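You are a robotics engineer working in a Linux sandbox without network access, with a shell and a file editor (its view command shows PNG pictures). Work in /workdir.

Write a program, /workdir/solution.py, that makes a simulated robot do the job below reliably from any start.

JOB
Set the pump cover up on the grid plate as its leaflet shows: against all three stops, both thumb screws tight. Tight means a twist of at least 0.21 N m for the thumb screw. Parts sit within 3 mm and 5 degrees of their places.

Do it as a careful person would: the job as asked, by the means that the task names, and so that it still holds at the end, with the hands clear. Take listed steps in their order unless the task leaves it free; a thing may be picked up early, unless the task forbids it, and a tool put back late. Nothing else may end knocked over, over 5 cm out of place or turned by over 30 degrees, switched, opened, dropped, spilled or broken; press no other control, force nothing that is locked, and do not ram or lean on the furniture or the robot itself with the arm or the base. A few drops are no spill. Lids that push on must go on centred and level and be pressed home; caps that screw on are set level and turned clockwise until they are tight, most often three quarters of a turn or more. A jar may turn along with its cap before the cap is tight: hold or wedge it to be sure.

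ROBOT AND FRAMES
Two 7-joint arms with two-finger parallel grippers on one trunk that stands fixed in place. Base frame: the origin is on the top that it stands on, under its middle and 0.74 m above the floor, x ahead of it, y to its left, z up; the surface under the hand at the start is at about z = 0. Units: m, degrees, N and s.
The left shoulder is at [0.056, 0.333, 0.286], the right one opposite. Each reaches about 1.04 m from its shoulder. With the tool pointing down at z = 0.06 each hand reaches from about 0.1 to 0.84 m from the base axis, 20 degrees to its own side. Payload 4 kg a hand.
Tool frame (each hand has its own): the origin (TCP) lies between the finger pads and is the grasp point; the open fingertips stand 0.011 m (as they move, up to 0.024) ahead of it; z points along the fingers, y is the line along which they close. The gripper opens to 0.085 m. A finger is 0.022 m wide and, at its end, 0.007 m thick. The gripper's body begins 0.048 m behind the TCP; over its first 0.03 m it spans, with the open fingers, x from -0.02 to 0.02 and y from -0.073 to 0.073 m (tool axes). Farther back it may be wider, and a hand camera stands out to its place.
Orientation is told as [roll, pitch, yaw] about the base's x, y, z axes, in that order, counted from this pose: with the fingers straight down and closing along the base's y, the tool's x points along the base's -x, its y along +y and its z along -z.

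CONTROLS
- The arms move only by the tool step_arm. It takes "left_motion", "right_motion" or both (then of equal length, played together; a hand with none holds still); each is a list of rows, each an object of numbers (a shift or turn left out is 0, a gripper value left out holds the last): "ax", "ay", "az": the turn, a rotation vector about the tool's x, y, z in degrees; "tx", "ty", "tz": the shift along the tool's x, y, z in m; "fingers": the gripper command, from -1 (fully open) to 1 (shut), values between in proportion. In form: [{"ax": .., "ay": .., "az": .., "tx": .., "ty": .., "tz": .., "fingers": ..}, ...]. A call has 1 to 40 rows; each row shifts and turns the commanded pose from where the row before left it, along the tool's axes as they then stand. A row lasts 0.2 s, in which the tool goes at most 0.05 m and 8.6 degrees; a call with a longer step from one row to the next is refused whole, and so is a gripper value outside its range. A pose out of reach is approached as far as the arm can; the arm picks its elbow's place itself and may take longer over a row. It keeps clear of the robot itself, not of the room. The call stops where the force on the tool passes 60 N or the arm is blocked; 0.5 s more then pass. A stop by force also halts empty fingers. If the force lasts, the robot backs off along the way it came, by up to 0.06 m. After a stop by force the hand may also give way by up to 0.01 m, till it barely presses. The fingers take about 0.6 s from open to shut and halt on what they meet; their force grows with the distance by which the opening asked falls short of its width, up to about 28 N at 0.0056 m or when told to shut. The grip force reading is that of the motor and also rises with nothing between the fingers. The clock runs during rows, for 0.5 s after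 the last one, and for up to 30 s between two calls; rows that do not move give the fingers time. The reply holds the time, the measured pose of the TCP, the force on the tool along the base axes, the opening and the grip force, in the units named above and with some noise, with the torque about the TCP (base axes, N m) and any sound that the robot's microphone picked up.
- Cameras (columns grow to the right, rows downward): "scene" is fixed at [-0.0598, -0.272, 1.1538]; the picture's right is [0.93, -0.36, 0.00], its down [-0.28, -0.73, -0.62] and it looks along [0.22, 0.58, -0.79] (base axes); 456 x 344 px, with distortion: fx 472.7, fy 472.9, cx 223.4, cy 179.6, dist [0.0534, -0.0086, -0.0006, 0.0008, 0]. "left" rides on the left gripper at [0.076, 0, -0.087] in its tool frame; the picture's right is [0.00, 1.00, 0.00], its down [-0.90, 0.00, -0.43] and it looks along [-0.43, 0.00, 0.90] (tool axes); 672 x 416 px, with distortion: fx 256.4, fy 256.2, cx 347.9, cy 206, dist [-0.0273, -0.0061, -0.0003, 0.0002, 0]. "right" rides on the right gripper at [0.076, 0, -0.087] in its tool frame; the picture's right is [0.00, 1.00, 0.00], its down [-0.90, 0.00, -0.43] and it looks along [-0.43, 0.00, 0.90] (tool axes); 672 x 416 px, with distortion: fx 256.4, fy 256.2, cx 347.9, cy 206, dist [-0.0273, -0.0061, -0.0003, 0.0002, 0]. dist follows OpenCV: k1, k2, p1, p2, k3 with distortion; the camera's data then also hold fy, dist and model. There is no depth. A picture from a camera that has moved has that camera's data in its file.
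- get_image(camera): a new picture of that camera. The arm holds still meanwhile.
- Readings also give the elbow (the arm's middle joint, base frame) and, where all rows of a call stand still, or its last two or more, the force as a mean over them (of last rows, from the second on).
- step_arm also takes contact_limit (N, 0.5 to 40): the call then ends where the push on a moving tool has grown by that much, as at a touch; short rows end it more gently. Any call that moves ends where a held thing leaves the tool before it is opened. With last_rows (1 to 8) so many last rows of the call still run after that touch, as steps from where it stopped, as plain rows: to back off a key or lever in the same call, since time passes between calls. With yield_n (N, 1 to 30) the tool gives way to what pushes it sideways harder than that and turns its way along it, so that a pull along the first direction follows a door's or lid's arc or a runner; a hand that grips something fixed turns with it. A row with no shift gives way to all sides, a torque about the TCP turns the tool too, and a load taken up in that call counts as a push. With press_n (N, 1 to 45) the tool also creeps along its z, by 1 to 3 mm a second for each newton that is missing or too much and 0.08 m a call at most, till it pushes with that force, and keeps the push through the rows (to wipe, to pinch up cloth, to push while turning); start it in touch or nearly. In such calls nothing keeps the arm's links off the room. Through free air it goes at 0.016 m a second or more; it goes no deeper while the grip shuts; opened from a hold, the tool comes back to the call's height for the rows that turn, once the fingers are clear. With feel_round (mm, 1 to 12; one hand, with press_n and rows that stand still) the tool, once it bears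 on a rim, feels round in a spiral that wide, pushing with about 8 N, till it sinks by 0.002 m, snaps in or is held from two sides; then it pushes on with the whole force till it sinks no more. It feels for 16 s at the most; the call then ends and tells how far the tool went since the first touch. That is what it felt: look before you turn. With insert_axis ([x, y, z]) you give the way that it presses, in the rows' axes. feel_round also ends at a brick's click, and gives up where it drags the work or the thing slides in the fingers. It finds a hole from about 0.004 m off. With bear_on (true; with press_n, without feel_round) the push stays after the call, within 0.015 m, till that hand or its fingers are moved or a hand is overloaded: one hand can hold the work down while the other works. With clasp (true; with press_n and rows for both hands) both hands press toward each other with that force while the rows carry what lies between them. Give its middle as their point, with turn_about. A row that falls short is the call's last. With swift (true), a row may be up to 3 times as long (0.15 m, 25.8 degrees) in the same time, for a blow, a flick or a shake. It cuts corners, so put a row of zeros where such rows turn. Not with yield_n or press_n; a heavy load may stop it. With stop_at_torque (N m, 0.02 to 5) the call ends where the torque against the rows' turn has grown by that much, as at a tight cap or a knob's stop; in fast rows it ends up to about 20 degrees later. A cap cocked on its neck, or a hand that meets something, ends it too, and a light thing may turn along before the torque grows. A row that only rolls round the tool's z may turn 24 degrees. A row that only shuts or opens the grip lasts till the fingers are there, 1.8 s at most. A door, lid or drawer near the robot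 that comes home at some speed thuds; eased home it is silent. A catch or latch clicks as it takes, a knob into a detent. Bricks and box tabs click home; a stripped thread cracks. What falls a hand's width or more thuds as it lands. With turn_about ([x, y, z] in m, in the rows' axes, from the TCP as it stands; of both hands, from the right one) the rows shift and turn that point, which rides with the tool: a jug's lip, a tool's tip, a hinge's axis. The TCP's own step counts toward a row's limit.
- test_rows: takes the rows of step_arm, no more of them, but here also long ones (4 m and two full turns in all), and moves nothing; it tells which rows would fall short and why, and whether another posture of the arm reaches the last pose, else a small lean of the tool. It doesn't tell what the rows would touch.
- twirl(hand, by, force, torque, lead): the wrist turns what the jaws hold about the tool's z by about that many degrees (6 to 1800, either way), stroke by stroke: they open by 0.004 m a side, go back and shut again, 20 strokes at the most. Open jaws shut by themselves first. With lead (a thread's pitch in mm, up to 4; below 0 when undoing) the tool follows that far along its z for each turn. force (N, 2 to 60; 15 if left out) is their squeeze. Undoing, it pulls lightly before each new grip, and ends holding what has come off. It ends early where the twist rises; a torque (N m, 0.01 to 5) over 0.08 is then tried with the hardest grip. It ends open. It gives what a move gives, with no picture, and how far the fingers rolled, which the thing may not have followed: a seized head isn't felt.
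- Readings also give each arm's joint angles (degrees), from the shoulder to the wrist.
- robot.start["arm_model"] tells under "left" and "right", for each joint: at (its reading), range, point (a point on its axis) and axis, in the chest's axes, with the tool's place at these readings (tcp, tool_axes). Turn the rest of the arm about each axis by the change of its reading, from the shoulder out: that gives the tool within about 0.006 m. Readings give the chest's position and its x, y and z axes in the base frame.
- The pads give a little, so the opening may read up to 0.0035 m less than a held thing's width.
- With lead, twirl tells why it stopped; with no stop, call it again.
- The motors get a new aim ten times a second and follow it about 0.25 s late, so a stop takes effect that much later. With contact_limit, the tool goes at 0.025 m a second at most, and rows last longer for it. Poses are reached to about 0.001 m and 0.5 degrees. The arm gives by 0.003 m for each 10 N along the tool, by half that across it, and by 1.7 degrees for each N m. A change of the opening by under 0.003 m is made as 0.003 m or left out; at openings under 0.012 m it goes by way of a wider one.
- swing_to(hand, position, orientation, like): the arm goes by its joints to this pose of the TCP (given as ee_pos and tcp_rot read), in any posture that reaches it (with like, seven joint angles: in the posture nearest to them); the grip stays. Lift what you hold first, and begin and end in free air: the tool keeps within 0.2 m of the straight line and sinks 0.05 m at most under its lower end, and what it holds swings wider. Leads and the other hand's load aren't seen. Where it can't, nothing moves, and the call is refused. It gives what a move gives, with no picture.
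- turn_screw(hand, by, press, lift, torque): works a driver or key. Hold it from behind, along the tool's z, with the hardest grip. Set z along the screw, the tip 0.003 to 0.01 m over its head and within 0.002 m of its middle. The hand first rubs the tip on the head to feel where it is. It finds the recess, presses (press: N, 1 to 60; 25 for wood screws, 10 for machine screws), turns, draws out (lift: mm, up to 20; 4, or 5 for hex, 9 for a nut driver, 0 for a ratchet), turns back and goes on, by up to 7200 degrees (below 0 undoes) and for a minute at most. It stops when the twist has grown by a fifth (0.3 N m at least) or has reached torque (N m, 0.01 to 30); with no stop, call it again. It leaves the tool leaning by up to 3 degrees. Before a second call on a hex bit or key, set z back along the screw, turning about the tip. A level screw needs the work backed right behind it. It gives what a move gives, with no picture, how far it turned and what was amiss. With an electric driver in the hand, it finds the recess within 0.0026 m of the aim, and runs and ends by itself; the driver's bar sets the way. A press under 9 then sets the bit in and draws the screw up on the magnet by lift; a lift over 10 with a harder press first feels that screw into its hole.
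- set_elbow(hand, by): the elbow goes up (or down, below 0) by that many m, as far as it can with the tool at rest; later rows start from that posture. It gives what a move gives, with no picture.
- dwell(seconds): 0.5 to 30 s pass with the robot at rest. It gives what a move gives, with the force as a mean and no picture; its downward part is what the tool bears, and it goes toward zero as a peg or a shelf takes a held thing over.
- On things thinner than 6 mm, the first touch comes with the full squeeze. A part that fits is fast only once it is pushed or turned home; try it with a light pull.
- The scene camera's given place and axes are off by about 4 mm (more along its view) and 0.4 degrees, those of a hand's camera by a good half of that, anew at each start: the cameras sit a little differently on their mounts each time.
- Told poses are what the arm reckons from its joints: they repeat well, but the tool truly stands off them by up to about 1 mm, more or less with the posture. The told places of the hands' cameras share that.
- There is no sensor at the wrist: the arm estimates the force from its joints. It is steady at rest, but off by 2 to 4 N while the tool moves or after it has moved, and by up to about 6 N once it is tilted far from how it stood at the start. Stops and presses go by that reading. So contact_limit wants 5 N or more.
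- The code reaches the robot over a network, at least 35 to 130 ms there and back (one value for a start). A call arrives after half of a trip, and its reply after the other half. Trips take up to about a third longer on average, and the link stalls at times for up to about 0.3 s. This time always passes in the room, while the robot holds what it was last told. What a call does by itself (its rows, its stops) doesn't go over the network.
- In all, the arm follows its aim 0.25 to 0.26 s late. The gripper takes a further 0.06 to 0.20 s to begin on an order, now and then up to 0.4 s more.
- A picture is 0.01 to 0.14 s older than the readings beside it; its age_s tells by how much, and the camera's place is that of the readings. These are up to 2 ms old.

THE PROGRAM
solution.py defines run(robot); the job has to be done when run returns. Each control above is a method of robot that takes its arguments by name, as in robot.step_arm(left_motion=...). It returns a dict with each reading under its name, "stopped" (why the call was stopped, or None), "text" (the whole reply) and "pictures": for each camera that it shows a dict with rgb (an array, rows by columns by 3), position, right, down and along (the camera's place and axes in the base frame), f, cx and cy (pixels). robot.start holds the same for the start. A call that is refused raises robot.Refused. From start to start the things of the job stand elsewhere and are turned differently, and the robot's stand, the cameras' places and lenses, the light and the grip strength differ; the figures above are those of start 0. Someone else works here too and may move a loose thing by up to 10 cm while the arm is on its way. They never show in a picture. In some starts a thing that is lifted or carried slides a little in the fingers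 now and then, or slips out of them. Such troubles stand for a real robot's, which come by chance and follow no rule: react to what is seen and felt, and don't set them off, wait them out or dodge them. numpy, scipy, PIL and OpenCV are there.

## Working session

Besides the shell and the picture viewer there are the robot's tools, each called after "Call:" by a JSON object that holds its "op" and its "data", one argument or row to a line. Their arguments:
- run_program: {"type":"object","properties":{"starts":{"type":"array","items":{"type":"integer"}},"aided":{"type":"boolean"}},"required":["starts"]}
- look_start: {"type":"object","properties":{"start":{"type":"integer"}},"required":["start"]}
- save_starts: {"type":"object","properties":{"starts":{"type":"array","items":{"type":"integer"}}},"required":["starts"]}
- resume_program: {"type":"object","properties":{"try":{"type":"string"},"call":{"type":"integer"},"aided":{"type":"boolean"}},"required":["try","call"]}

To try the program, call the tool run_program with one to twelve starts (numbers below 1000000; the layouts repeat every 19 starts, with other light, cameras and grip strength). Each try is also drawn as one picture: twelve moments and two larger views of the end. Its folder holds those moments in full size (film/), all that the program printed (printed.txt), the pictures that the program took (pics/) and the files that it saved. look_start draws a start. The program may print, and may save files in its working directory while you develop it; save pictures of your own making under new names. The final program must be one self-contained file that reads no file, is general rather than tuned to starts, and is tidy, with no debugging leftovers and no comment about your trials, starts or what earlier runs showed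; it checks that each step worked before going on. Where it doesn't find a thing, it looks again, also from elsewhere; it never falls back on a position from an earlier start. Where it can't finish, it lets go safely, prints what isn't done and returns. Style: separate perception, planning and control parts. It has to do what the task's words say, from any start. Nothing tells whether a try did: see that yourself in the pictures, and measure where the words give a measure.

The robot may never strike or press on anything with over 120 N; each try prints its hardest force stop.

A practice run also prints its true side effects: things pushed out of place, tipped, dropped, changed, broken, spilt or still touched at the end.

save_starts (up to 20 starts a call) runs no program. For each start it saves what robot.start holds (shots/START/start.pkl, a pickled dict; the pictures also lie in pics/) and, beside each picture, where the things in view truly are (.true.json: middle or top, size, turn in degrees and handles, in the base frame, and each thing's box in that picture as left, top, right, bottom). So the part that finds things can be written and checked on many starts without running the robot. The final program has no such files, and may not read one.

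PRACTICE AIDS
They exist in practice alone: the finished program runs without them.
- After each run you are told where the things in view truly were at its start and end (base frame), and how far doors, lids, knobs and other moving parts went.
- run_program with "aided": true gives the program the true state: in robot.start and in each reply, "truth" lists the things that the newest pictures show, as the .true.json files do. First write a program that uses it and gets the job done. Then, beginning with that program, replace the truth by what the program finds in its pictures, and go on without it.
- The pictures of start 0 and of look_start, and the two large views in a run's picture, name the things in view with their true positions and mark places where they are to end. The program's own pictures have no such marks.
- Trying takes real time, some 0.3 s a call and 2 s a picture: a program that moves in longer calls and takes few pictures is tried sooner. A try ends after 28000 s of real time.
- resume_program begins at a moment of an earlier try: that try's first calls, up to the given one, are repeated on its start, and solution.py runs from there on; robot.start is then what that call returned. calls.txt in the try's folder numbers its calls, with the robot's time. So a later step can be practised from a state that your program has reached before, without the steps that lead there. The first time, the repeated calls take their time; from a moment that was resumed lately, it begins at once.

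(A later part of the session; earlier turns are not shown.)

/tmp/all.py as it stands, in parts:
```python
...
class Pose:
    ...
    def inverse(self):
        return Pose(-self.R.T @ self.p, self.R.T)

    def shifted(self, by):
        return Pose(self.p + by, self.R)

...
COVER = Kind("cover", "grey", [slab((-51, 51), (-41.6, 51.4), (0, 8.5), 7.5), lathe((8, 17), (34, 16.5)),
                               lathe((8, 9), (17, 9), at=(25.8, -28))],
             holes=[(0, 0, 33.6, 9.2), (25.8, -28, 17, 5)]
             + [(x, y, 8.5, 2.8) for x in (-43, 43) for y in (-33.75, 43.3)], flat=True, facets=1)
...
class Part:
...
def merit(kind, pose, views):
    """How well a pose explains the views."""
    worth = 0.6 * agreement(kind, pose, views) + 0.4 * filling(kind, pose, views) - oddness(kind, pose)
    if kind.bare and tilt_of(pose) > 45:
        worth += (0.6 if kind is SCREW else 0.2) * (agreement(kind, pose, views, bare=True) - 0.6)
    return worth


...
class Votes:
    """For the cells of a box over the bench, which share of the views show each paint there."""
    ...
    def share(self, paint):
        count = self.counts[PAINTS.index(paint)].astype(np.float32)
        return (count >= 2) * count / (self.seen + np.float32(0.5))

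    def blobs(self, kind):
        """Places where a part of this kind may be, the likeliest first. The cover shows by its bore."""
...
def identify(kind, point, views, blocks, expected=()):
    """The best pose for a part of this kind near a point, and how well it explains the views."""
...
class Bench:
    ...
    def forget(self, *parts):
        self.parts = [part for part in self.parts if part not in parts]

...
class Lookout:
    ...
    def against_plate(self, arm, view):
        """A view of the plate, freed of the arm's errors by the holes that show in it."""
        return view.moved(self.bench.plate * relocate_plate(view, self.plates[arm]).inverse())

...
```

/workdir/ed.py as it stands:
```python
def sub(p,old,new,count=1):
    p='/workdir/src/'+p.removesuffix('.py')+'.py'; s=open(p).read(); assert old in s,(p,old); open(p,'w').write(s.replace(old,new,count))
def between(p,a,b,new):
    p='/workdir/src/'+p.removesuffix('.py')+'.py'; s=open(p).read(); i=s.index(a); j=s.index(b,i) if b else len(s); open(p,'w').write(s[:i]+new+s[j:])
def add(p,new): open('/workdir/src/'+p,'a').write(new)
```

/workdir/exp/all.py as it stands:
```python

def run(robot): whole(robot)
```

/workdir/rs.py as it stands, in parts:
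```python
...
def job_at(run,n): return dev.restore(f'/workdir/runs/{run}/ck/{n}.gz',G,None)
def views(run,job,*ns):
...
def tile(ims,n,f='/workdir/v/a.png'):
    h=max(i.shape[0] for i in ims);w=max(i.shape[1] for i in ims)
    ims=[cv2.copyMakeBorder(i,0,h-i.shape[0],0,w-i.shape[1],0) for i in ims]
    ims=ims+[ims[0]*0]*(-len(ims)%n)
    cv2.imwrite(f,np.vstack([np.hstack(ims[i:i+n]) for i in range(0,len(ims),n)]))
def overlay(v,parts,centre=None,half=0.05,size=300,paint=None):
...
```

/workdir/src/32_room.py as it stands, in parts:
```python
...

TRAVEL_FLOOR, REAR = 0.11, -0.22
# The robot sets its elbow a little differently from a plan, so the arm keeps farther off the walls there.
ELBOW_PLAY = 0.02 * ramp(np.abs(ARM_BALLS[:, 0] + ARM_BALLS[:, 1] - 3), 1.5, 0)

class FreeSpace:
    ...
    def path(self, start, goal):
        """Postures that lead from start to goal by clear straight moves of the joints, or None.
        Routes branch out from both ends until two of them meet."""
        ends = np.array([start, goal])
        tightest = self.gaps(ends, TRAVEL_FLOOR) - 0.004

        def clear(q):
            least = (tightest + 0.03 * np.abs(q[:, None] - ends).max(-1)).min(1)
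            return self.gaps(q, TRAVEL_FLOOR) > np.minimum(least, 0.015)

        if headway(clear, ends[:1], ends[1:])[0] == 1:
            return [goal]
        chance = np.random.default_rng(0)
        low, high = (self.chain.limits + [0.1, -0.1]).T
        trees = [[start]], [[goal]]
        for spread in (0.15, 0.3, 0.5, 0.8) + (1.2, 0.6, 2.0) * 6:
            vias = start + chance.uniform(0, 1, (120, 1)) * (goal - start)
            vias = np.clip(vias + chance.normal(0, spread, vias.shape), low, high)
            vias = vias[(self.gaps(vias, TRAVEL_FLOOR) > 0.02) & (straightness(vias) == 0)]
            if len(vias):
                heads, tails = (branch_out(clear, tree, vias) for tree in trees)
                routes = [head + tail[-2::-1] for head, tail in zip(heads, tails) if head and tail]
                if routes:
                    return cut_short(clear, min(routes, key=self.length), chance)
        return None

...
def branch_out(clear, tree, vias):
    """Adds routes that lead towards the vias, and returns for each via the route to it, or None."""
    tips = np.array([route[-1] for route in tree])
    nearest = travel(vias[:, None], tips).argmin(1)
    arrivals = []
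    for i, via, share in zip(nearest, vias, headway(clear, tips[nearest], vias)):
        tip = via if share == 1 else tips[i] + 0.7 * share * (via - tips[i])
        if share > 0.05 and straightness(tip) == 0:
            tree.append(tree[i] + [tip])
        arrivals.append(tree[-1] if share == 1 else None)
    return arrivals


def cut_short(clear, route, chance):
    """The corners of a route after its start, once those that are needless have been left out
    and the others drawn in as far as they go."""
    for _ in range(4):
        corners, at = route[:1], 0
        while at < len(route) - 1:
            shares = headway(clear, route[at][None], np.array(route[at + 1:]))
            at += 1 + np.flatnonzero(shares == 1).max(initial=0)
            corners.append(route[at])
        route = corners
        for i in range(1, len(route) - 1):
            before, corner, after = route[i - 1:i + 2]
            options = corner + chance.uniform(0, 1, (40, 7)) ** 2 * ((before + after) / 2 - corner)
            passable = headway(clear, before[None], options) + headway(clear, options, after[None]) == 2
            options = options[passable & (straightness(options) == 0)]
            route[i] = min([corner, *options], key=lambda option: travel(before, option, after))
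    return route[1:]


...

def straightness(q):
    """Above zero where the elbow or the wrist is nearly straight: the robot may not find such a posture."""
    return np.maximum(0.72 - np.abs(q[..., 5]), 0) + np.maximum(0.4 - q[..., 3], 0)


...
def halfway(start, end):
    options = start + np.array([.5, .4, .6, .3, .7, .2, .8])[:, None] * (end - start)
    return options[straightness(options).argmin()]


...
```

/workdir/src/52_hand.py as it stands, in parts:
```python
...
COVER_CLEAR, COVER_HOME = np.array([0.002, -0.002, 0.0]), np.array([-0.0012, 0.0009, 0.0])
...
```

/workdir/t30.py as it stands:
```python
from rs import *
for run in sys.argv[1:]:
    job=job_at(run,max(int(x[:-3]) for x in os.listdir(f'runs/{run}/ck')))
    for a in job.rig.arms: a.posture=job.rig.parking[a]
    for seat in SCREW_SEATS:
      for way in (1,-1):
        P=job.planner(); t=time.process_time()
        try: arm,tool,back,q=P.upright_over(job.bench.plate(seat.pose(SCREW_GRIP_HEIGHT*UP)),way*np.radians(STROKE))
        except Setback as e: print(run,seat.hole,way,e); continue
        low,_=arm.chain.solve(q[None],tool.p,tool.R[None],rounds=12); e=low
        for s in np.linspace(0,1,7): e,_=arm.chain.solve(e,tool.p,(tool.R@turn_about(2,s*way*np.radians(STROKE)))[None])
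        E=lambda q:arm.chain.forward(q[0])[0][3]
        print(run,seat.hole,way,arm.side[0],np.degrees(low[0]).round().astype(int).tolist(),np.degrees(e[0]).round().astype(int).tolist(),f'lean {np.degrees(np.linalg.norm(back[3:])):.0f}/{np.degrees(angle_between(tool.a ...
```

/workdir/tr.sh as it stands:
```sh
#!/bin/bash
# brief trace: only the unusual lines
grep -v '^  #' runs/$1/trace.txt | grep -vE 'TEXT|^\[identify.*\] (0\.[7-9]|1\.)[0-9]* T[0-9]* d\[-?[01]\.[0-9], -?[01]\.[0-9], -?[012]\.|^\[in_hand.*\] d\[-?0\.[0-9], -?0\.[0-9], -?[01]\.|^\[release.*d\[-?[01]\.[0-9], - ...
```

```bash
cd /workdir && cat > /tmp/e.py <<'E'
from ed import *
sub('32_room','''def straightness(q):
    """Above zero where the elbow or the wrist is nearly straight: the robot may not find such a posture."""
    return np.maximum(0.72 - np.abs(q[..., 5]), 0) + np.maximum(0.4 - q[..., 3], 0)
''','''def straightness(q, bend=0.55):
    """Above zero where the elbow or the wrist is nearly straight: the robot may not find such a posture."""
    return np.maximum(bend - np.abs(q[..., 5]), 0) + np.maximum(0.4 - q[..., 3], 0)
''')
sub('32_room','straightness(vias) == 0','straightness(vias, VIA_BEND) == 0')
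sub('32_room','straightness(tip) == 0','straightness(tip, VIA_BEND) == 0')
sub('32_room','straightness(options) == 0','straightness(options, VIA_BEND) == 0')
sub('32_room','straightness(options).argmin()','straightness(options, VIA_BEND).argmin()')
sub('32_room','''TRAVEL_FLOOR, REAR = 0.11, -0.22
''','''TRAVEL_FLOOR, REAR = 0.11, -0.22
VIA_BEND = 0.72     # at the corners of a path the wrist is well bent, since it may have passed through straight
''')
E
PYTHONPATH=. python /tmp/e.py; OMP_NUM_THREADS=1 python t30.py 020_start26 020_start25 020_start37 020_start20 019_start19 016_start28 | sed 's/, /,/g' | grep -v ") -1 "; ./tr.sh 020_start37 170
```

```text
020_start26 (-2,0) 1 l [32,38,79,137,-54,49,-34] [14,23,47,137,-32,32,58] lean 0/0.0 gap 0.106 elbow wall 0.374 0.386 0.8s
020_start26 (2,0) 1 r [56,72,-55,36,-129,-86,5] [59,69,-40,36,-142,-82,-111] lean 11/0.0 gap 0.084 elbow wall 0.367 0.393 1.1s
020_start25 (-2,0) 1 l [11,28,56,133,-40,37,45] [-14,21,21,132,-16,29,138] lean 0/0.0 gap 0.131 elbow wall 0.404 0.360 1.0s
020_start25 (2,0) 1 l [-46,26,-50,137,39,32,24] [-59,46,-80,137,61,54,116] lean 0/0.0 gap 0.074 elbow wall 0.269 0.139 1.1s
020_start37 (-2,0) 1 r [71,38,0,96,0,46,-41] [92,40,33,97,-27,51,-138] lean 0/0.0 gap 0.071 elbow wall 0.418 0.437 1.2s
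020_start37 (2,0) 1 r [66,27,0,118,0,35,-36] [90,30,34,119,-26,39,-129] lean 0/0.0 gap 0.073 elbow wall 0.420 0.499 1.4s
020_start20 (-2,0) 1 r [30,58,-61,86,-127,-69,79] [41,47,-36,86,-149,-56,-25] lean 0/0.0 gap 0.091 elbow wall 0.294 0.369 1.5s
020_start20 (2,0) 1 l [52,30,0,111,0,38,-51] [29,35,-33,110,28,43,42] lean 0/0.0 gap 0.072 elbow wall 0.215 0.161 1.6s
019_start19 (-2,0) 1 l [-75,33,-50,125,41,40,-154] [-87,52,-78,125,62,61,-57] lean 0/0.0 gap 0.066 elbow wall 0.233 0.124 1.0s
019_start19 (2,0) 1 l [-56,27,-50,135,40,33,-145] [-70,47,-80,135,62,56,-52] lean 0/0.0 gap 0.072 elbow wall 0.292 0.162 1.0s
016_start28 (-2,0) 1 l [-76,25,-50,137,39,32,54] [-89,46,-81,137,61,54,146] lean 0/0.0 gap 0.054 elbow wall 0.229 0.104 0.7s
016_start28 (2,0) 1 r [80,75,53,17,-51,94,114] [80,76,59,17,-57,95,-5] lean 11/0.0 gap 0.051 elbow wall 0.433 0.433 1.0s
[take_stock 49.4s] 21 views,2 holders; rest [27,-107,7]; rest [-199,129,7]; rest [127,-74,-6] T180; stop [-154,143,16]; stop [-16,-136,17]; stop [396,-61,3] T180;  post [170,207,12];  post [-46,-91,12]; cover [31,148,-8]; strap [132,55,-10]; strap [-341,164,-10]; screw [223,103,-2] T80; screw [204,-105,48]; tower [-119,98,44]; tower [172,124,44] T0 missing []
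52 > r rest (-0.199,0.129) T0 -> (-1,1) w20 lean 0/0 gap 8.0/8.0 cost 1.8
74 > r rest (0.027,-0.107) T0 -> (-1,-1) w20 lean 0/0 gap 8.0/8.0 cost 2.7
97 > r rest (0.127,-0.074) T180 -> bench w20 lean -30/-30 gap 4.5/8.0 cost 6.3
123 > r rest (-0.090,-0.301) T180 -> bench w20 lean 60/-30 gap 8.0/8.0 cost 5.0
[still_there 0.0s] rest d[-0.3,1.7,-0.0] r[0.0,-0.1,1.6] like 0.29 agree 0.70
[release 0.1s] ended d[-0.2,2.2,0.0] r[-0.0,0.1,1.5]
157 > r rest (-0.092,-0.300) T90 -> bench w20 lean 0/0 gap 8.0/8.0 cost 4.1
187 > r rest (-0.089,-0.300) T90 -> (1,0) w20 lean 60/-30 gap 8.0/8.0 cost 5.0
213 > r stop (-0.154,0.143) T0 -> (-2,1) w16 lean -0/0 gap 8.0/8.0 cost 1.6
235 > r stop (-0.016,-0.136) T0 -> (-1,2) w16 lean 0/0 gap 8.0/6.7 cost 1.8
258 > l stop (0.396,-0.061) T180 -> bench w16 lean -30/-30 gap 4.2/8.0 cost 7.7
[identify 0.8s] 0.36 T90 d[-0.1,-1.7,-11.1] r[5.4,-89.9,-6.7]
[search_near 2.5s]  post [170,207,12];  post [-46,-91,12]; cover [31,148,-8]; strap [132,55,-10]; strap [-341,164,-10]; screw [223,103,-2] T80; screw [204,-105,48]; tower
[sighted 12.5s] NONE
279 > l stop (0.399,-0.047) T180 -> bench w7 lean -30/-30 gap 2.0/8.0 cost 9.9
[identify 0.7s] 0.52 T180 d[-0.8,0.1,-0.0] r[-0.0,0.0,11.7]
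[search_near 1.4s]  post [170,207,12];  post [-46,-91,12]; cover [31,148,-8]; strap [132,55,-10]; strap [-341,164,-10]; screw [223,103,-2] T80; screw [204,-105,48]; tower
[sighted 10.7s] NONE
297 > l stop (0.399,-0.047) T180 -> bench w7 lean 30/30 gap 2.0/8.0 cost 10.7
[identify 0.5s] 0.53 T180 d[2.2,0.3,0.0] r[0.0,-0.0,-6.4]
[search_near 1.6s]  post [170,207,12];  post [-46,-91,12]; cover [31,148,-8]; strap [132,55,-10]; strap [-341,164,-10]; screw [223,103,-2] T80; screw [204,-105,48]; tower
[take_stock 34.1s] 13 views,2 holders missing []
[sighted 49.8s] NONE
355 > r stop (-0.329,-0.050) T0 -> (1,2) w16 lean 30/30 gap 8.0/8.0 cost 3.3
380 > r heel post (-0.046,-0.091) T0 -> (-3,0) w18 lean 0/0 gap 8.0/8.0 cost 1.4
403 > r heel post (0.169,0.207) T0 -> (3,0) w18 lean 0/0 gap 8.0/8.0 cost 1.9
[search_near 0.2s] cover [31,148,-8]; strap [132,55,-10]; strap [-341,163,-10]; screw [223,102,-2] T80; screw [204,-105,49]; tower [-119,98,44]; tower [172,123,44] T0 mis
[inspect 3.6s] stop[-0.5,0.1,-0.3]0.2 stop[-0.3,0.6,-0.3]0.1 stop[-0.4,0.3,0.1]0.2 post[-0.1,0.7,0.7]0.6 post[-0.4,0.0,0.7]0.1
435 > r cover (0.031,0.148) T0 -> (0,0) w34 lean 0/0 gap 8.0/8.0 cost 1.3
PRINT Setback: the cover does not stay against its stops.
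[still_there 0.1s] stop d[0.2,0.8,0.1] r[0.1,0.0,0.1] like 0.44 agree 0.64
[identify 0.9s] 0.56 T0 d[0.2,0.9,-0.0] r[-0.2,0.1,22.5]
[still_there 0.1s] rest NONE
[identify 0.0s] NONE
[still_there 0.0s] rest NONE
[identify 0.0s] NONE
[still_there 0.0s] rest NONE
[identify 0.0s] NONE
[search_near 3.7s] strap [132,55,-10]; strap [-341,163,-10]; screw [223,102,-2] T80; screw [204,-105,49]; tower [-119,98,44]; tower [172,123,44] T0 missing ['rest','cover
[inspect 8.7s] stop[-1.3,0.3,-0.2]0.3 stop[-0.2,0.6,-0.1]0.1 stop[-0.3,0.5,0.2]0.0 post[-0.2,0.5,0.6]0.8 post[-0.4,0.1,0.5]0.5
[search_near 2.9s] strap [132,55,-10]; strap [-341,163,-10]; screw [223,102,-2] T80; screw [204,-105,49]; tower [-119,98,44]; tower [172,123,44] T0 missing ['rest','cover
[take_stock 36.4s] 13 views,2 holders missing ['rest']
541 > r cover (0.002,-0.001) T0 -> bench w34 lean -0/0 gap 8.0/8.0 cost 1.4
[identify 0.5s] 0.52 T0 d[0.3,-0.4,-0.1] r[0.0,-0.0,0.8]
[still_there 0.0s] cover d[-0.9,-0.0,0.1] r[0.0,-0.0,-1.4] like 0.75 agree 0.47
564 > NONE
[take_stock 35.3s] 12 views,2 holders missing []
[search_near 0.1s] cover [-108,-262,-8]; strap [132,55,-10]; strap [-341,164,-10]; screw [223,103,-2] T80; screw [204,-105,48]; tower [172,124,44]; tower [-118,97,44] T0 
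[inspect 3.7s] stop[-0.3,0.1,-0.4]0.0 stop[-0.3,0.6,-0.1]0.2 stop[-0.4,0.6,-0.2]0.1 post[-0.0,0.5,0.3]0.6 post[-0.3,0.1,0.5]0.4
612 > r cover (-0.108,-0.262) T0 -> (0,0) w34 lean 0/0 gap 8.0/8.0 cost 2.2
[identify 0.7s] 0.97 T0 d[-4.9,-8.6,0.0] r[-0.0,0.0,-179.8]
645 > r strap (0.132,0.055) T0 -> (-2,0) w20 lean -0/0 gap 2.0/4.0 cost 4.9
PRINT Setback: the hand met something on its way to a strap.
[search_near 4.6s] strap [-341,164,-10]; screw [223,103,-2] T80; screw [204,-105,48]; tower [172,124,44]; tower [-118,97,44]; strap [133,55,-10] T0 missing []
[inspect 8.9s] stop[-0.5,0.1,-0.2]0.4 stop[-0.3,1.2,0.3]1.7 stop[-0.5,1.5,0.3]1.7 post[-0.3,0.3,0.4]0.7 post[-0.2,-0.1,0.3]0.0 cover[-1.0,1.5,0.1]0.4
666 > r strap (0.133,0.055) T0 -> (-2,0) w20 lean -0/0 gap 2.0/4.0 cost 4.5
PRINT Setback: the hand met something on its way to a strap.
[search_near 3.7s] strap [-341,164,-10]; screw [223,103,-2] T80; screw [204,-105,48]; tower [172,124,44]; tower [-118,97,44]; strap [132,55,-10] T0 missing []
[inspect 7.4s] stop[-0.4,0.2,-0.4]0.5 stop[-0.3,1.3,0.1]2.0 stop[-0.5,1.3,0.2]2.1 post[-0.4,0.6,0.2]0.9 post[-0.3,0.1,0.3]0.3 cover[-1.0,1.6,-0.1]0.2
690 > l strap (0.132,0.055) T0 -> (-2,0) w20 lean -15/-15 gap 3.5/4.0 cost 6.1
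712 > l strap (-0.341,0.164) T0 -> bench w72 lean -15/-15 gap 8.0/8.0 cost 9.0
[sighted 5.3s] l strap (-0.340,0.163) T0 -> bench w72 lean -15/-15 gap 8.0/8.0 cost 7.2
736 > l strap (-0.281,0.140) T0 -> (2,0) w20 lean -0/0 gap 8.0/4.5 cost 4.3
[search_near 0.2s] screw [223,103,-2] T80; screw [204,-105,48]; tower [172,124,44]; tower [-118,97,44] T0 missing []
[inspect 4.1s] stop[-0.4,0.1,-0.5]0.6 stop[-0.3,1.0,0.5]2.3 stop[-0.4,1.3,0.2]2.2 post[-0.4,0.6,0.2]0.9 post[-0.3,0.1,0.3]0.3 cover[-1.0,1.5,0.0]0.4 strap[0.6,-0.2,-0.3]0
774 > l thumb screw (0.204,-0.105) T0 -> (-2,0) w28 lean 0/0 gap 8.0/8.0 cost 2.6
[identify 0.7s] 0.63 T0 d[-0.6,0.4,-0.5] r[-0.0,-0.0,1.3]
[search_near 0.2s] screw [223,103,-2] T80; tower [172,124,44]; tower [-118,97,44] T0 missing []
[inspect 5.6s] stop[-0.1,0.2,-0.2]0.5 stop[-0.2,0.9,0.2]2.8 stop[-0.4,1.0,-0.1]2.7 post[-0.4,0.6,0.2]0.9 post[0.1,0.2,0.2]0.2 cover[-0.8,1.4,-0.1]0.4 strap[0.1,-0.2,0.0]0
809 > l tower (0.172,0.124) T0 -> (3,-2) w26 lean -0/0 gap 8.0/8.0 cost 2.3
833 > l thumb screw (0.223,0.103) T80 -> (2,0) w28 lean 20/-60 gap 8.0/8.0 cost 4.2
[identify 0.0s] NONE
[search_near 0.2s] tower [90,-60,47] T1; tower [-118,97,44] T0 missing []
[inspect 7.5s] stop[-0.6,-0.0,0.1]0.4 stop[-0.3,0.7,0.5]2.5 stop[-0.4,0.8,0.6]2.5 post[-0.4,0.6,0.2]0.9 post[0.1,0.2,0.2]0.2 cover[-0.8,1.3,0.5]0.2 strap[-0.4,-0.5,-0.1]0
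[identify 0.8s] 0.85 T0 d[0.0,0.1,-4.4] r[0.1,0.3,149.1]
[identify 0.0s] NONE
[search_near 0.1s] tower [90,-60,47] T1; tower [-118,97,44] T0 missing []
[inspect 5.4s] stop[-0.3,0.2,-0.1]0.0 stop[-0.2,1.0,0.6]2.3 stop[-0.5,1.0,0.3]1.3 post[-0.4,0.6,0.2]0.9 post[0.1,0.2,0.2]0.2 cover[-1.0,1.2,-0.1]0.5 strap[0.3,-0.1,-0.0]1
[identify 0.0s] NONE
[search_near 0.2s] tower [90,-60,47] T1; tower [-118,97,44] T0 missing []
[inspect 4.7s] stop[-0.3,0.1,0.3]0.1 stop[0.1,1.1,0.6]1.6 stop[-0.2,0.9,0.1]1.1 post[-0.4,0.6,0.2]0.9 post[0.1,0.2,0.2]0.2 cover[-0.8,1.2,-0.1]0.2 strap[0.5,-0.1,0.2]1.5 
956 > r tower (-0.118,0.097) T0 -> (-3,2) w26 lean -0/0 gap 8.0/8.0 cost 1.3
[still_there 0.1s] tower d[0.1,0.2,-0.0] r[-0.0,-0.1,-0.4] like 0.82 agree 0.27
979 > l tower (0.090,-0.060) T1 -> (3,2) w26 lean -1/0 gap 8.0/8.0 cost 1.6
[search_near 0.1s]  missing []
[inspect 6.2s] stop[-0.5,0.0,-0.4]0.7 stop[-0.2,0.9,0.5]1.4 stop[-0.4,0.7,0.3]1.6 post[-0.4,0.6,0.2]0.9 post[0.1,0.2,0.2]0.2 cover[-0.8,1.1,-0.3]0.3 strap[0.1,-0.1,0.2]1.
PRINT The pump cover is set up.
```

```bash
cd /workdir && awk '/== CK 435/{p=1} p{print} /PRINT/{if(p)exit}' runs/020_start37/trace.txt | grep -v " img " | cut -c1-150 | sed 's/, /,/g' | tail -52; awk '/== CK 612/{p=1} p{print} /PRINT/{if(p)exit}' runs/020_start37/trace.txt | grep -v " img " | cut -c1-170 | sed 's/, /,/g' | tail -28
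```

```text
  #443 step_ r t989 1 [0.0,0.0,0.0] [-0.17]  -> [357.0,39.3,115.0] [-0.2,0.0,-6.2] F[-0.0,-4.0,-2.0] o50.0
  #444 step_ r t990 1 [-0.8,0.0,0.0]   -> [357.7,39.9,115.0] [-0.2,0.0,-6.2] F[1.0,-4.0,-1.0] o50.0
  #445 step_ r t996 28 [0.0,0.0,80.0]  {'contact_limit': 7.0} -> [357.7,39.3,34.9] [-0.2,0.0,-6.2] F[0.0,-3.0,1.0] o50.0
  #446 step_ r t997 1 [0.0,0.0,0.0] [1.0]  -> [357.7,39.3,34.9] [-0.2,0.0,-6.2] F[0.0,-3.0,2.0] o34.0
[in_hand 0.1s] d[0.1,0.1,0.3] r[-0.1,0.1,-0.0] like 0.63 agree 0.78
  #448 step_ r t1000 9 [-0.0,0.0,-30.0]  {'contact_limit': 16.0} -> [358.1,39.6,65.3] [-0.2,0.0,-6.2] F[-1.0,-2.0,-4.0] o34.0
  #449 step_ r t1001 3 [-0.1,0.1,-89.0]   -> [357.8,39.4,154.0] [-0.2,0.1,-6.2] F[-2.0,-3.0,-5.0] o34.0
  #450 swing r t1003     -> [210.1,67.6,154.5] [-0.1,-0.1,0.1] F[0.0,-4.0,-3.0] o34.0
  #451 step_ r t1004 2 [0.0,0.0,43.3]   -> [209.6,67.9,110.2] [-0.2,-0.1,0.1] F[-1.0,-4.0,-2.0] o34.0
[in_hand 0.2s] d[-0.0,0.0,0.0] r[-0.0,0.0,-0.0] like 0.67 agree 0.67
  #453 step_ r t1005 1 [0.0,0.3,11.8]   -> [210.1,68.5,99.2] [-0.2,-0.1,0.0] F[0.0,-2.0,-0.0] o34.0
  #454 step_ r t1009 20 [0.0,0.0,29.0]  {'contact_limit': 7.0} -> [210.9,68.3,71.4] [-0.2,-0.1,0.1] F[-1.0,-3.0,-1.0] o34.0
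  #455 step_ r t1011 5 [-2.9,3.2,0.0]   -> [213.9,71.3,71.3] [-0.2,-0.1,0.0] F[-1.0,-4.0,-2.0] o34.0
  #456 step_ r t1012 1 [0.4,0.1,-0.0]   -> [213.8,71.1,71.1] [-0.2,-0.1,0.0] F[-0.0,-3.0,-2.0] o34.0
  #457 step_ r t1012 1 [0.3,0.2,-0.0]   -> [213.0,72.0,71.4] [-0.2,-0.1,0.0] F[-0.0,-4.0,-3.0] o34.0
  #458 step_ r t1013 1 [-0.3,-0.4,0.0]   -> [213.0,71.8,71.3] [-0.2,-0.1,0.0] F[-0.0,-4.0,-3.0] o34.0
  #459 step_ r t1014 1 [-0.3,-0.3,0.0]   -> [213.8,70.7,71.6] [-0.2,-0.1,0.0] F[-1.0,-4.0,-1.0] o34.0
  #460 step_ r t1014 1 [0.3,0.5,-0.0]   -> [213.8,70.8,71.6] [-0.2,-0.1,0.0] F[-1.0,-4.0,-1.0] o34.0
  #461 step_ r t1015 1 [0.3,0.4,-0.0]   -> [213.2,71.9,70.9] [-0.2,-0.1,0.0] F[-0.0,-3.0,-1.0] o34.0
  #462 step_ r t1016 1 [0.0,0.0,0.0] [-0.17]  -> [213.2,72.0,70.9] [-0.2,-0.1,0.0] F[-1.0,-4.0,0.0] o49.6
  #463 step_ r t1018 6 [-0.0,0.0,-80.0]   -> [213.3,71.4,150.7] [-0.1,-0.2,0.0] F[-2.0,-3.0,-2.0] o49.6
[release 0.2s] ended d[0.2,1.7,-0.1] r[0.1,0.3,0.1]
[bearing_on_stops 0.0s] [1.29 0.   0.08]
  #465 step_ r t1024 28 [-0.7,0.0,79.3]  {'contact_limit': 7.0} -> [212.1,71.1,70.5] [0.1,0.2,0.0] F[-2.0,-1.0,0.0] o49.6
  #466 step_ r t1026 1 [0.0,0.0,0.0] [1.0]  -> [213.0,71.7,70.8] [0.1,0.2,0.0] F[-2.0,-2.0,-2.0] o34.0
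[in_hand 0.1s] d[-0.3,0.1,0.0] r[0.0,0.0,-0.0] like 0.66 agree 0.71
  #468 step_ r t1027 1 [-0.1,-0.6,-0.0]   -> [213.0,71.7,70.8] [0.1,0.2,0.0] F[-2.0,-2.0,-2.0] o34.0
  #469 step_ r t1028 1 [-0.1,-0.3,0.0]   -> [212.8,70.2,70.8] [0.1,0.2,0.0] F[-1.0,-2.0,-0.0] o34.0
  #470 step_ r t1028 1 [-0.3,0.7,0.0]   -> [213.2,71.5,70.9] [0.1,0.2,0.0] F[1.0,-3.0,0.0] o34.0
  #471 step_ r t1029 1 [0.0,0.0,0.0] [-0.17]  -> [213.2,71.5,70.9] [0.1,0.2,0.0] F[1.0,-3.0,0.0] o49.6
  #472 step_ r t1031 6 [0.0,0.0,-80.0]   -> [213.3,71.5,150.9] [0.2,0.1,0.0] F[-1.0,-1.0,-2.0] o49.6
[release 0.2s] ended d[0.3,1.3,-0.1] r[0.1,0.2,0.0]
[bearing_on_stops 0.0s] [0.79 0.12 0.15]
  #474 step_ r t1037 27 [0.1,-0.4,80.0]  {'contact_limit': 7.0} -> [212.9,71.7,71.4] [0.1,0.2,0.0] F[-2.0,-1.0,1.0] o49.6
  #475 step_ r t1039 1 [0.0,0.0,0.0] [1.0]  -> [213.0,71.5,71.4] [0.0,0.2,0.0] F[-2.0,-2.0,1.0] o34.0
[in_hand 0.1s] d[-0.4,0.1,-0.0] r[-0.0,0.0,-0.0] like 0.66 agree 0.72
  #477 step_ r t1040 1 [0.1,-0.1,0.0]   -> [213.0,71.5,71.4] [0.0,0.2,0.0] F[-2.0,-2.0,1.0] o34.0
  #478 step_ r t1041 1 [0.0,0.0,0.0] [-0.17]  -> [213.0,71.6,71.4] [0.1,0.2,0.0] F[-2.0,-1.0,1.0] o49.6
  #479 step_ r t1042 6 [-0.0,0.0,-80.0]   -> [212.7,71.4,150.6] [0.1,0.1,0.0] F[-0.0,-1.0,0.0] o49.6
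[release 0.2s] ended d[0.3,1.5,-0.1] r[-0.1,0.3,-0.1]
[bearing_on_stops 0.0s] [0.98 0.19 0.07]
  #481 step_ r t1049 28 [-0.5,0.5,79.9]  {'contact_limit': 7.0} -> [212.6,71.3,70.7] [0.0,0.2,0.0] F[1.0,-2.0,2.0] o49.6
  #482 step_ r t1050 1 [0.0,0.0,0.0] [1.0]  -> [212.7,71.4,70.9] [0.1,0.2,0.0] F[1.0,-1.0,2.0] o34.0
[in_hand 0.1s] d[-0.6,0.1,-0.1] r[0.0,-0.0,-0.1] like 0.65 agree 0.72
  #484 step_ r t1051 1 [0.7,-0.5,0.0]   -> [212.1,70.8,70.9] [0.1,0.2,-0.1] F[2.0,-2.0,2.0] o34.0
  #485 step_ r t1052 1 [-0.3,0.4,0.0]   -> [212.1,70.8,70.9] [0.1,0.2,-0.1] F[2.0,-2.0,2.0] o34.0
  #486 step_ r t1052 1 [-0.3,0.4,0.0]   -> [212.6,71.2,70.9] [0.0,0.2,0.0] F[0.0,-2.0,2.0] o34.0
  #487 step_ r t1053 1 [0.0,0.0,0.0] [-0.17]  -> [212.5,71.1,70.9] [0.3,-0.2,0.0] F[1.0,-1.0,1.0] o49.6
  #488 step_ r t1055 6 [0.0,0.0,-80.0]   -> [211.9,71.8,151.1] [0.4,-0.2,0.0] F[-1.0,-2.0,-0.0] o49.6
[release 0.2s] ended d[0.3,1.4,-0.0] r[-0.1,0.4,-0.1]
[bearing_on_stops 0.0s] [ 0.8   0.13 -0.03]
PRINT Setback: the cover does not stay against its stops.
[in_hand 0.5s] d[-0.0,0.1,0.3] r[0.0,0.0,-0.0] like 0.63 agree 0.44
  #634 step_ r t1376 1 [0.1,-0.0,11.6]   -> [211.2,68.0,98.6] [-0.1,-0.5,-179.8] F[0.0,-2.0,-0.0] o34.0
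  #635 step_ r t1381 20 [0.1,0.0,29.0]  {'contact_limit': 7.0} -> [211.4,67.9,71.3] [-0.1,-0.4,-179.7] F[-0.0,-2.0,-2.0] o34.0
  #636 step_ r t1382 5 [2.9,-3.2,-0.0]   -> [214.2,71.1,71.3] [-0.1,-0.5,-179.8] F[-2.0,-5.0,0.0] o34.0
  #637 step_ r t1383 1 [-0.3,-0.1,0.0]   -> [214.2,71.1,71.3] [-0.1,-0.5,-179.7] F[-2.0,-5.0,0.0] o34.0
  #638 step_ r t1384 1 [-0.3,-0.1,0.0]   -> [214.2,71.1,71.3] [-0.1,-0.5,-179.7] F[-2.0,-4.0,0.0] o34.0
  #639 step_ r t1385 1 [-0.3,-0.1,0.0]   -> [212.6,70.9,71.3] [-0.1,-0.5,-179.7] F[-0.0,-4.0,-1.0] o34.0
  #640 step_ r t1385 1 [0.7,-0.3,-0.0]   -> [213.7,71.8,71.2] [-0.1,-0.4,-179.7] F[-2.0,-3.0,-2.0] o34.0
  #641 step_ r t1386 1 [0.0,0.4,-0.0]   -> [213.6,71.8,71.2] [-0.1,-0.5,-179.7] F[-2.0,-3.0,-1.0] o34.0
  #642 step_ r t1387 1 [0.1,0.4,-0.0]   -> [214.3,70.5,71.3] [-0.1,-0.5,-179.7] F[-2.0,-3.0,-3.0] o34.0
  #643 step_ r t1388 1 [0.0,0.0,0.0] [-0.17]  -> [214.5,70.9,71.4] [0.1,-0.3,-179.8] F[-1.0,-2.0,-0.0] o49.6
  #644 step_ r t1390 6 [0.0,0.0,-80.0]   -> [214.2,70.3,151.1] [0.1,-0.3,-179.7] F[-0.0,-0.0,-1.0] o49.6
[release 0.3s] ended d[1.4,1.0,0.0] r[0.0,0.6,0.2]
[bearing_on_stops 0.0s] [0.58 1.05 1.27]
== CK 645 strap at hole (-2,0)
[towards 9.4s] r strap (0.132,0.055) T0 -> (-2,0) w20 lean -0/0 gap 2.0/4.0 cost 4.9
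  #646 swing r t1402     -> [226.8,-50.6,149.1] [12.7,-1.0,-146.5] F[-1.0,-2.0,-1.0] o49.6
  #648 step_ r t1403 1 [0.0,0.0,0.0] [0.44]  -> [227.1,-50.2,148.3] [12.7,-1.0,-146.2] F[0.0,-2.0,-1.0] o23.5
  #649 swing r t1405     -> [287.8,-63.1,144.5] [0.3,0.0,178.0] F[-2.0,-2.0,-2.0] o23.5
  #650 step_ r t1406 2 [0.0,0.0,37.0]   -> [287.4,-62.5,107.1] [0.0,-0.3,178.2] F[-0.0,-3.0,1.0] o23.5
[identify 0.7s] 0.94 T0 d[-0.1,-0.5,-0.0] r[-0.0,-0.0,0.4]
[sighted 2.3s] r strap (0.132,0.055) T0 -> (-2,0) w20 lean -0/0 gap 2.0/4.0 cost 4.9
  #652 step_ r t1408 1 [0.0,0.0,0.0] [0.44]  -> [287.4,-62.7,106.9] [-0.1,-0.2,178.2] F[-1.0,-3.0,-0.0] o23.5
  #653 step_ r t1409 1 [-0.1,0.3,0.0]   -> [287.4,-62.7,106.9] [-0.1,-0.2,178.7] F[0.0,-4.0,1.0] o23.5
  #654 step_ r t1415 27 [-0.0,0.0,80.0]  {'contact_limit': 7.0} -> [287.7,-63.2,33.8] [0.0,-0.2,178.7] F[-2.0,-2.0,1.0] o23.5 STOP stopped in row 25 (right hand):
  #655 step_ r t1416 1 [0.0,0.0,0.0] [0.44]  -> [287.7,-63.2,33.8] [0.0,-0.2,178.7] F[-2.0,-2.0,1.0] o23.1
  #656 step_ r t1417 6 [0.0,-0.0,-80.0]   -> [287.8,-62.9,114.2] [-0.1,-0.1,178.6] F[1.0,-3.0,-2.0] o23.5
PRINT Setback: the hand met something on its way to a strap.
```

```bash
cd /workdir && awk '/does not stay against/{p=1} p{print} /take_stock/{if(p)exit}' runs/020_start37/trace.txt | grep " img " | awk '{printf "%s ",$1}'; cat > t31.py <<'E'
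from rs import *
run='020_start37'; job=job_at(run,435); b=job.bench
cover=[p for p in b.parts if p.kind is COVER][0]; b.forget(cover)
ns=[int(a) for a in sys.argv[1:]]
V=views(run,job,*ns); V=[job.lookout.against_plate(v.arm,v) for v in V]
c=np.zeros(3); votes=Votes(V,b.plate,c-.16,c+.16)
for pt in votes.blobs(COVER):
    pose,s=identify(COVER,pt,V,b.blocks); print(b.plate.inverse()(pt),s,pose and b.plate.inverse()(pose.p))
true=Part(COVER,b.plate*COVER_SEAT.pose.shifted(COVER_HOME)); print('true',merit(COVER,true.pose,V),identify(COVER,true.middle,V,b.blocks,[true.pose])[1])
print(votes.share('black')[38:42,38:42].max((0,1)).round(2))
tile([overlay(v,[true],half=.08,size=380) for v in V],4)
E
OMP_NUM_THREADS=1 python t31.py $(awk '/does not stay against/{p=1} p{print} /inspect/{if(p)exit}' runs/020_start37/trace.txt | grep " img " | awk '{printf "%s ",substr($1,2)}')
```

```text
#492 #494 #497 #499 #501 #504 #507 #509 #511 #513 #515 #518 #520 #522 #526 #530 #533 #537 #539 #541 [-0.0014  0.0059  0.049 ] 0.0 None
[0.0023 0.0607 0.0217] 0.0 None
[-0.0072  0.0163  0.0327] 0.0 None
[-0.0071  0.064   0.0078] 0.0 None
[ 0.0212 -0.025   0.0306] 0.0 None
[-0.0857  0.0057 -0.001 ] 0.0 None
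[-0.0546  0.0565  0.0093] 0.0 None
[-0.0152  0.0122  0.0102] 0.0 None
true 0.8441898306349755 0.8416622524748496
[0.67 0.44 0.67 0.67 0.67 0.67 0.67 0.44 0.44 0.44 0.44 0.44 0.44 0.67 0.89 0.89 0.89 0.89 0.89 0.89 0.67 0.44 0.44 0.  ]
```

View /workdir/v/a.png

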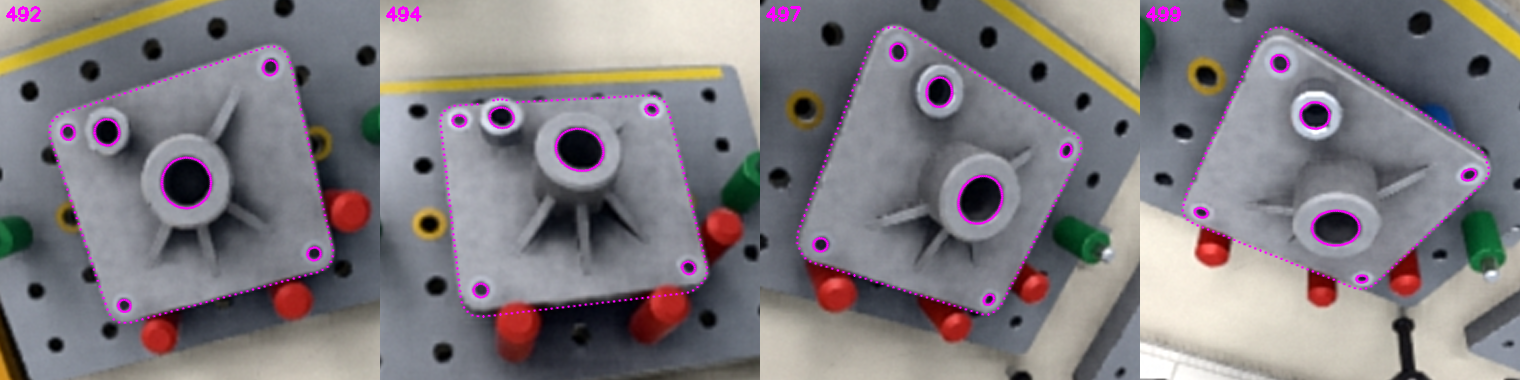

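```bash
cd /workdir; ls; wc -l src/*.py; cat t31.py
```

```text
__pycache__
build.sh
dev.py
e1.py
ed.py
ev
exp
ih.py
ih_011_start1.pkl
ih_011_start3.pkl
kin0.py
lib0.py
mem.log
ortho0.py
pairs.pkl
pics
rs.py
runs
shots
solution.py
src
src_011
src_012
src_013
src_014
src_016
src_019
src_020
start0
starts.pkl
swings.pkl
t.py
t1.py
t10.py
t11.py
t12.py
t13.py
t14.py
t15.py
t16.py
t17.py
t18.py
t19.py
t2.py
t20.py
t21.py
t22.py
t23.py
t24.py
t25.py
t26.py
t27.py
t28.py
t29.py
t3.py
t30.py
t31.py
t4.py
t5.py
t6.py
t7.py
t8.py
t9.py
tr.sh
tri0.py
tv.py
v
   115 src/00_head.py
   198 src/10_kit.py
   299 src/20_view.py
   442 src/22_parts.py
    62 src/24_clutter.py
   150 src/26_bench.py
   187 src/30_arm.py
   164 src/32_room.py
   138 src/34_views.py
   151 src/36_holds.py
   298 src/38_moves.py
   226 src/40_arm.py
   134 src/50_look.py
   169 src/52_hand.py
   178 src/54_job.py
  2911 total
from rs import *
run='020_start37'; job=job_at(run,435); b=job.bench
cover=[p for p in b.parts if p.kind is COVER][0]; b.forget(cover)
ns=[int(a) for a in sys.argv[1:]]
V=views(run,job,*ns); V=[job.lookout.against_plate(v.arm,v) for v in V]
c=np.zeros(3); votes=Votes(V,b.plate,c-.16,c+.16)
for pt in votes.blobs(COVER):
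    pose,s=identify(COVER,pt,V,b.blocks); print(b.plate.inverse()(pt),s,pose and b.plate.inverse()(pose.p))
true=Part(COVER,b.plate*COVER_SEAT.pose.shifted(COVER_HOME)); print('true',merit(COVER,true.pose,V),identify(COVER,true.middle,V,b.blocks,[true.pose])[1])
print(votes.share('black')[38:42,38:42].max((0,1)).round(2))
tile([overlay(v,[true],half=.08,size=380) for v in V],4)
```

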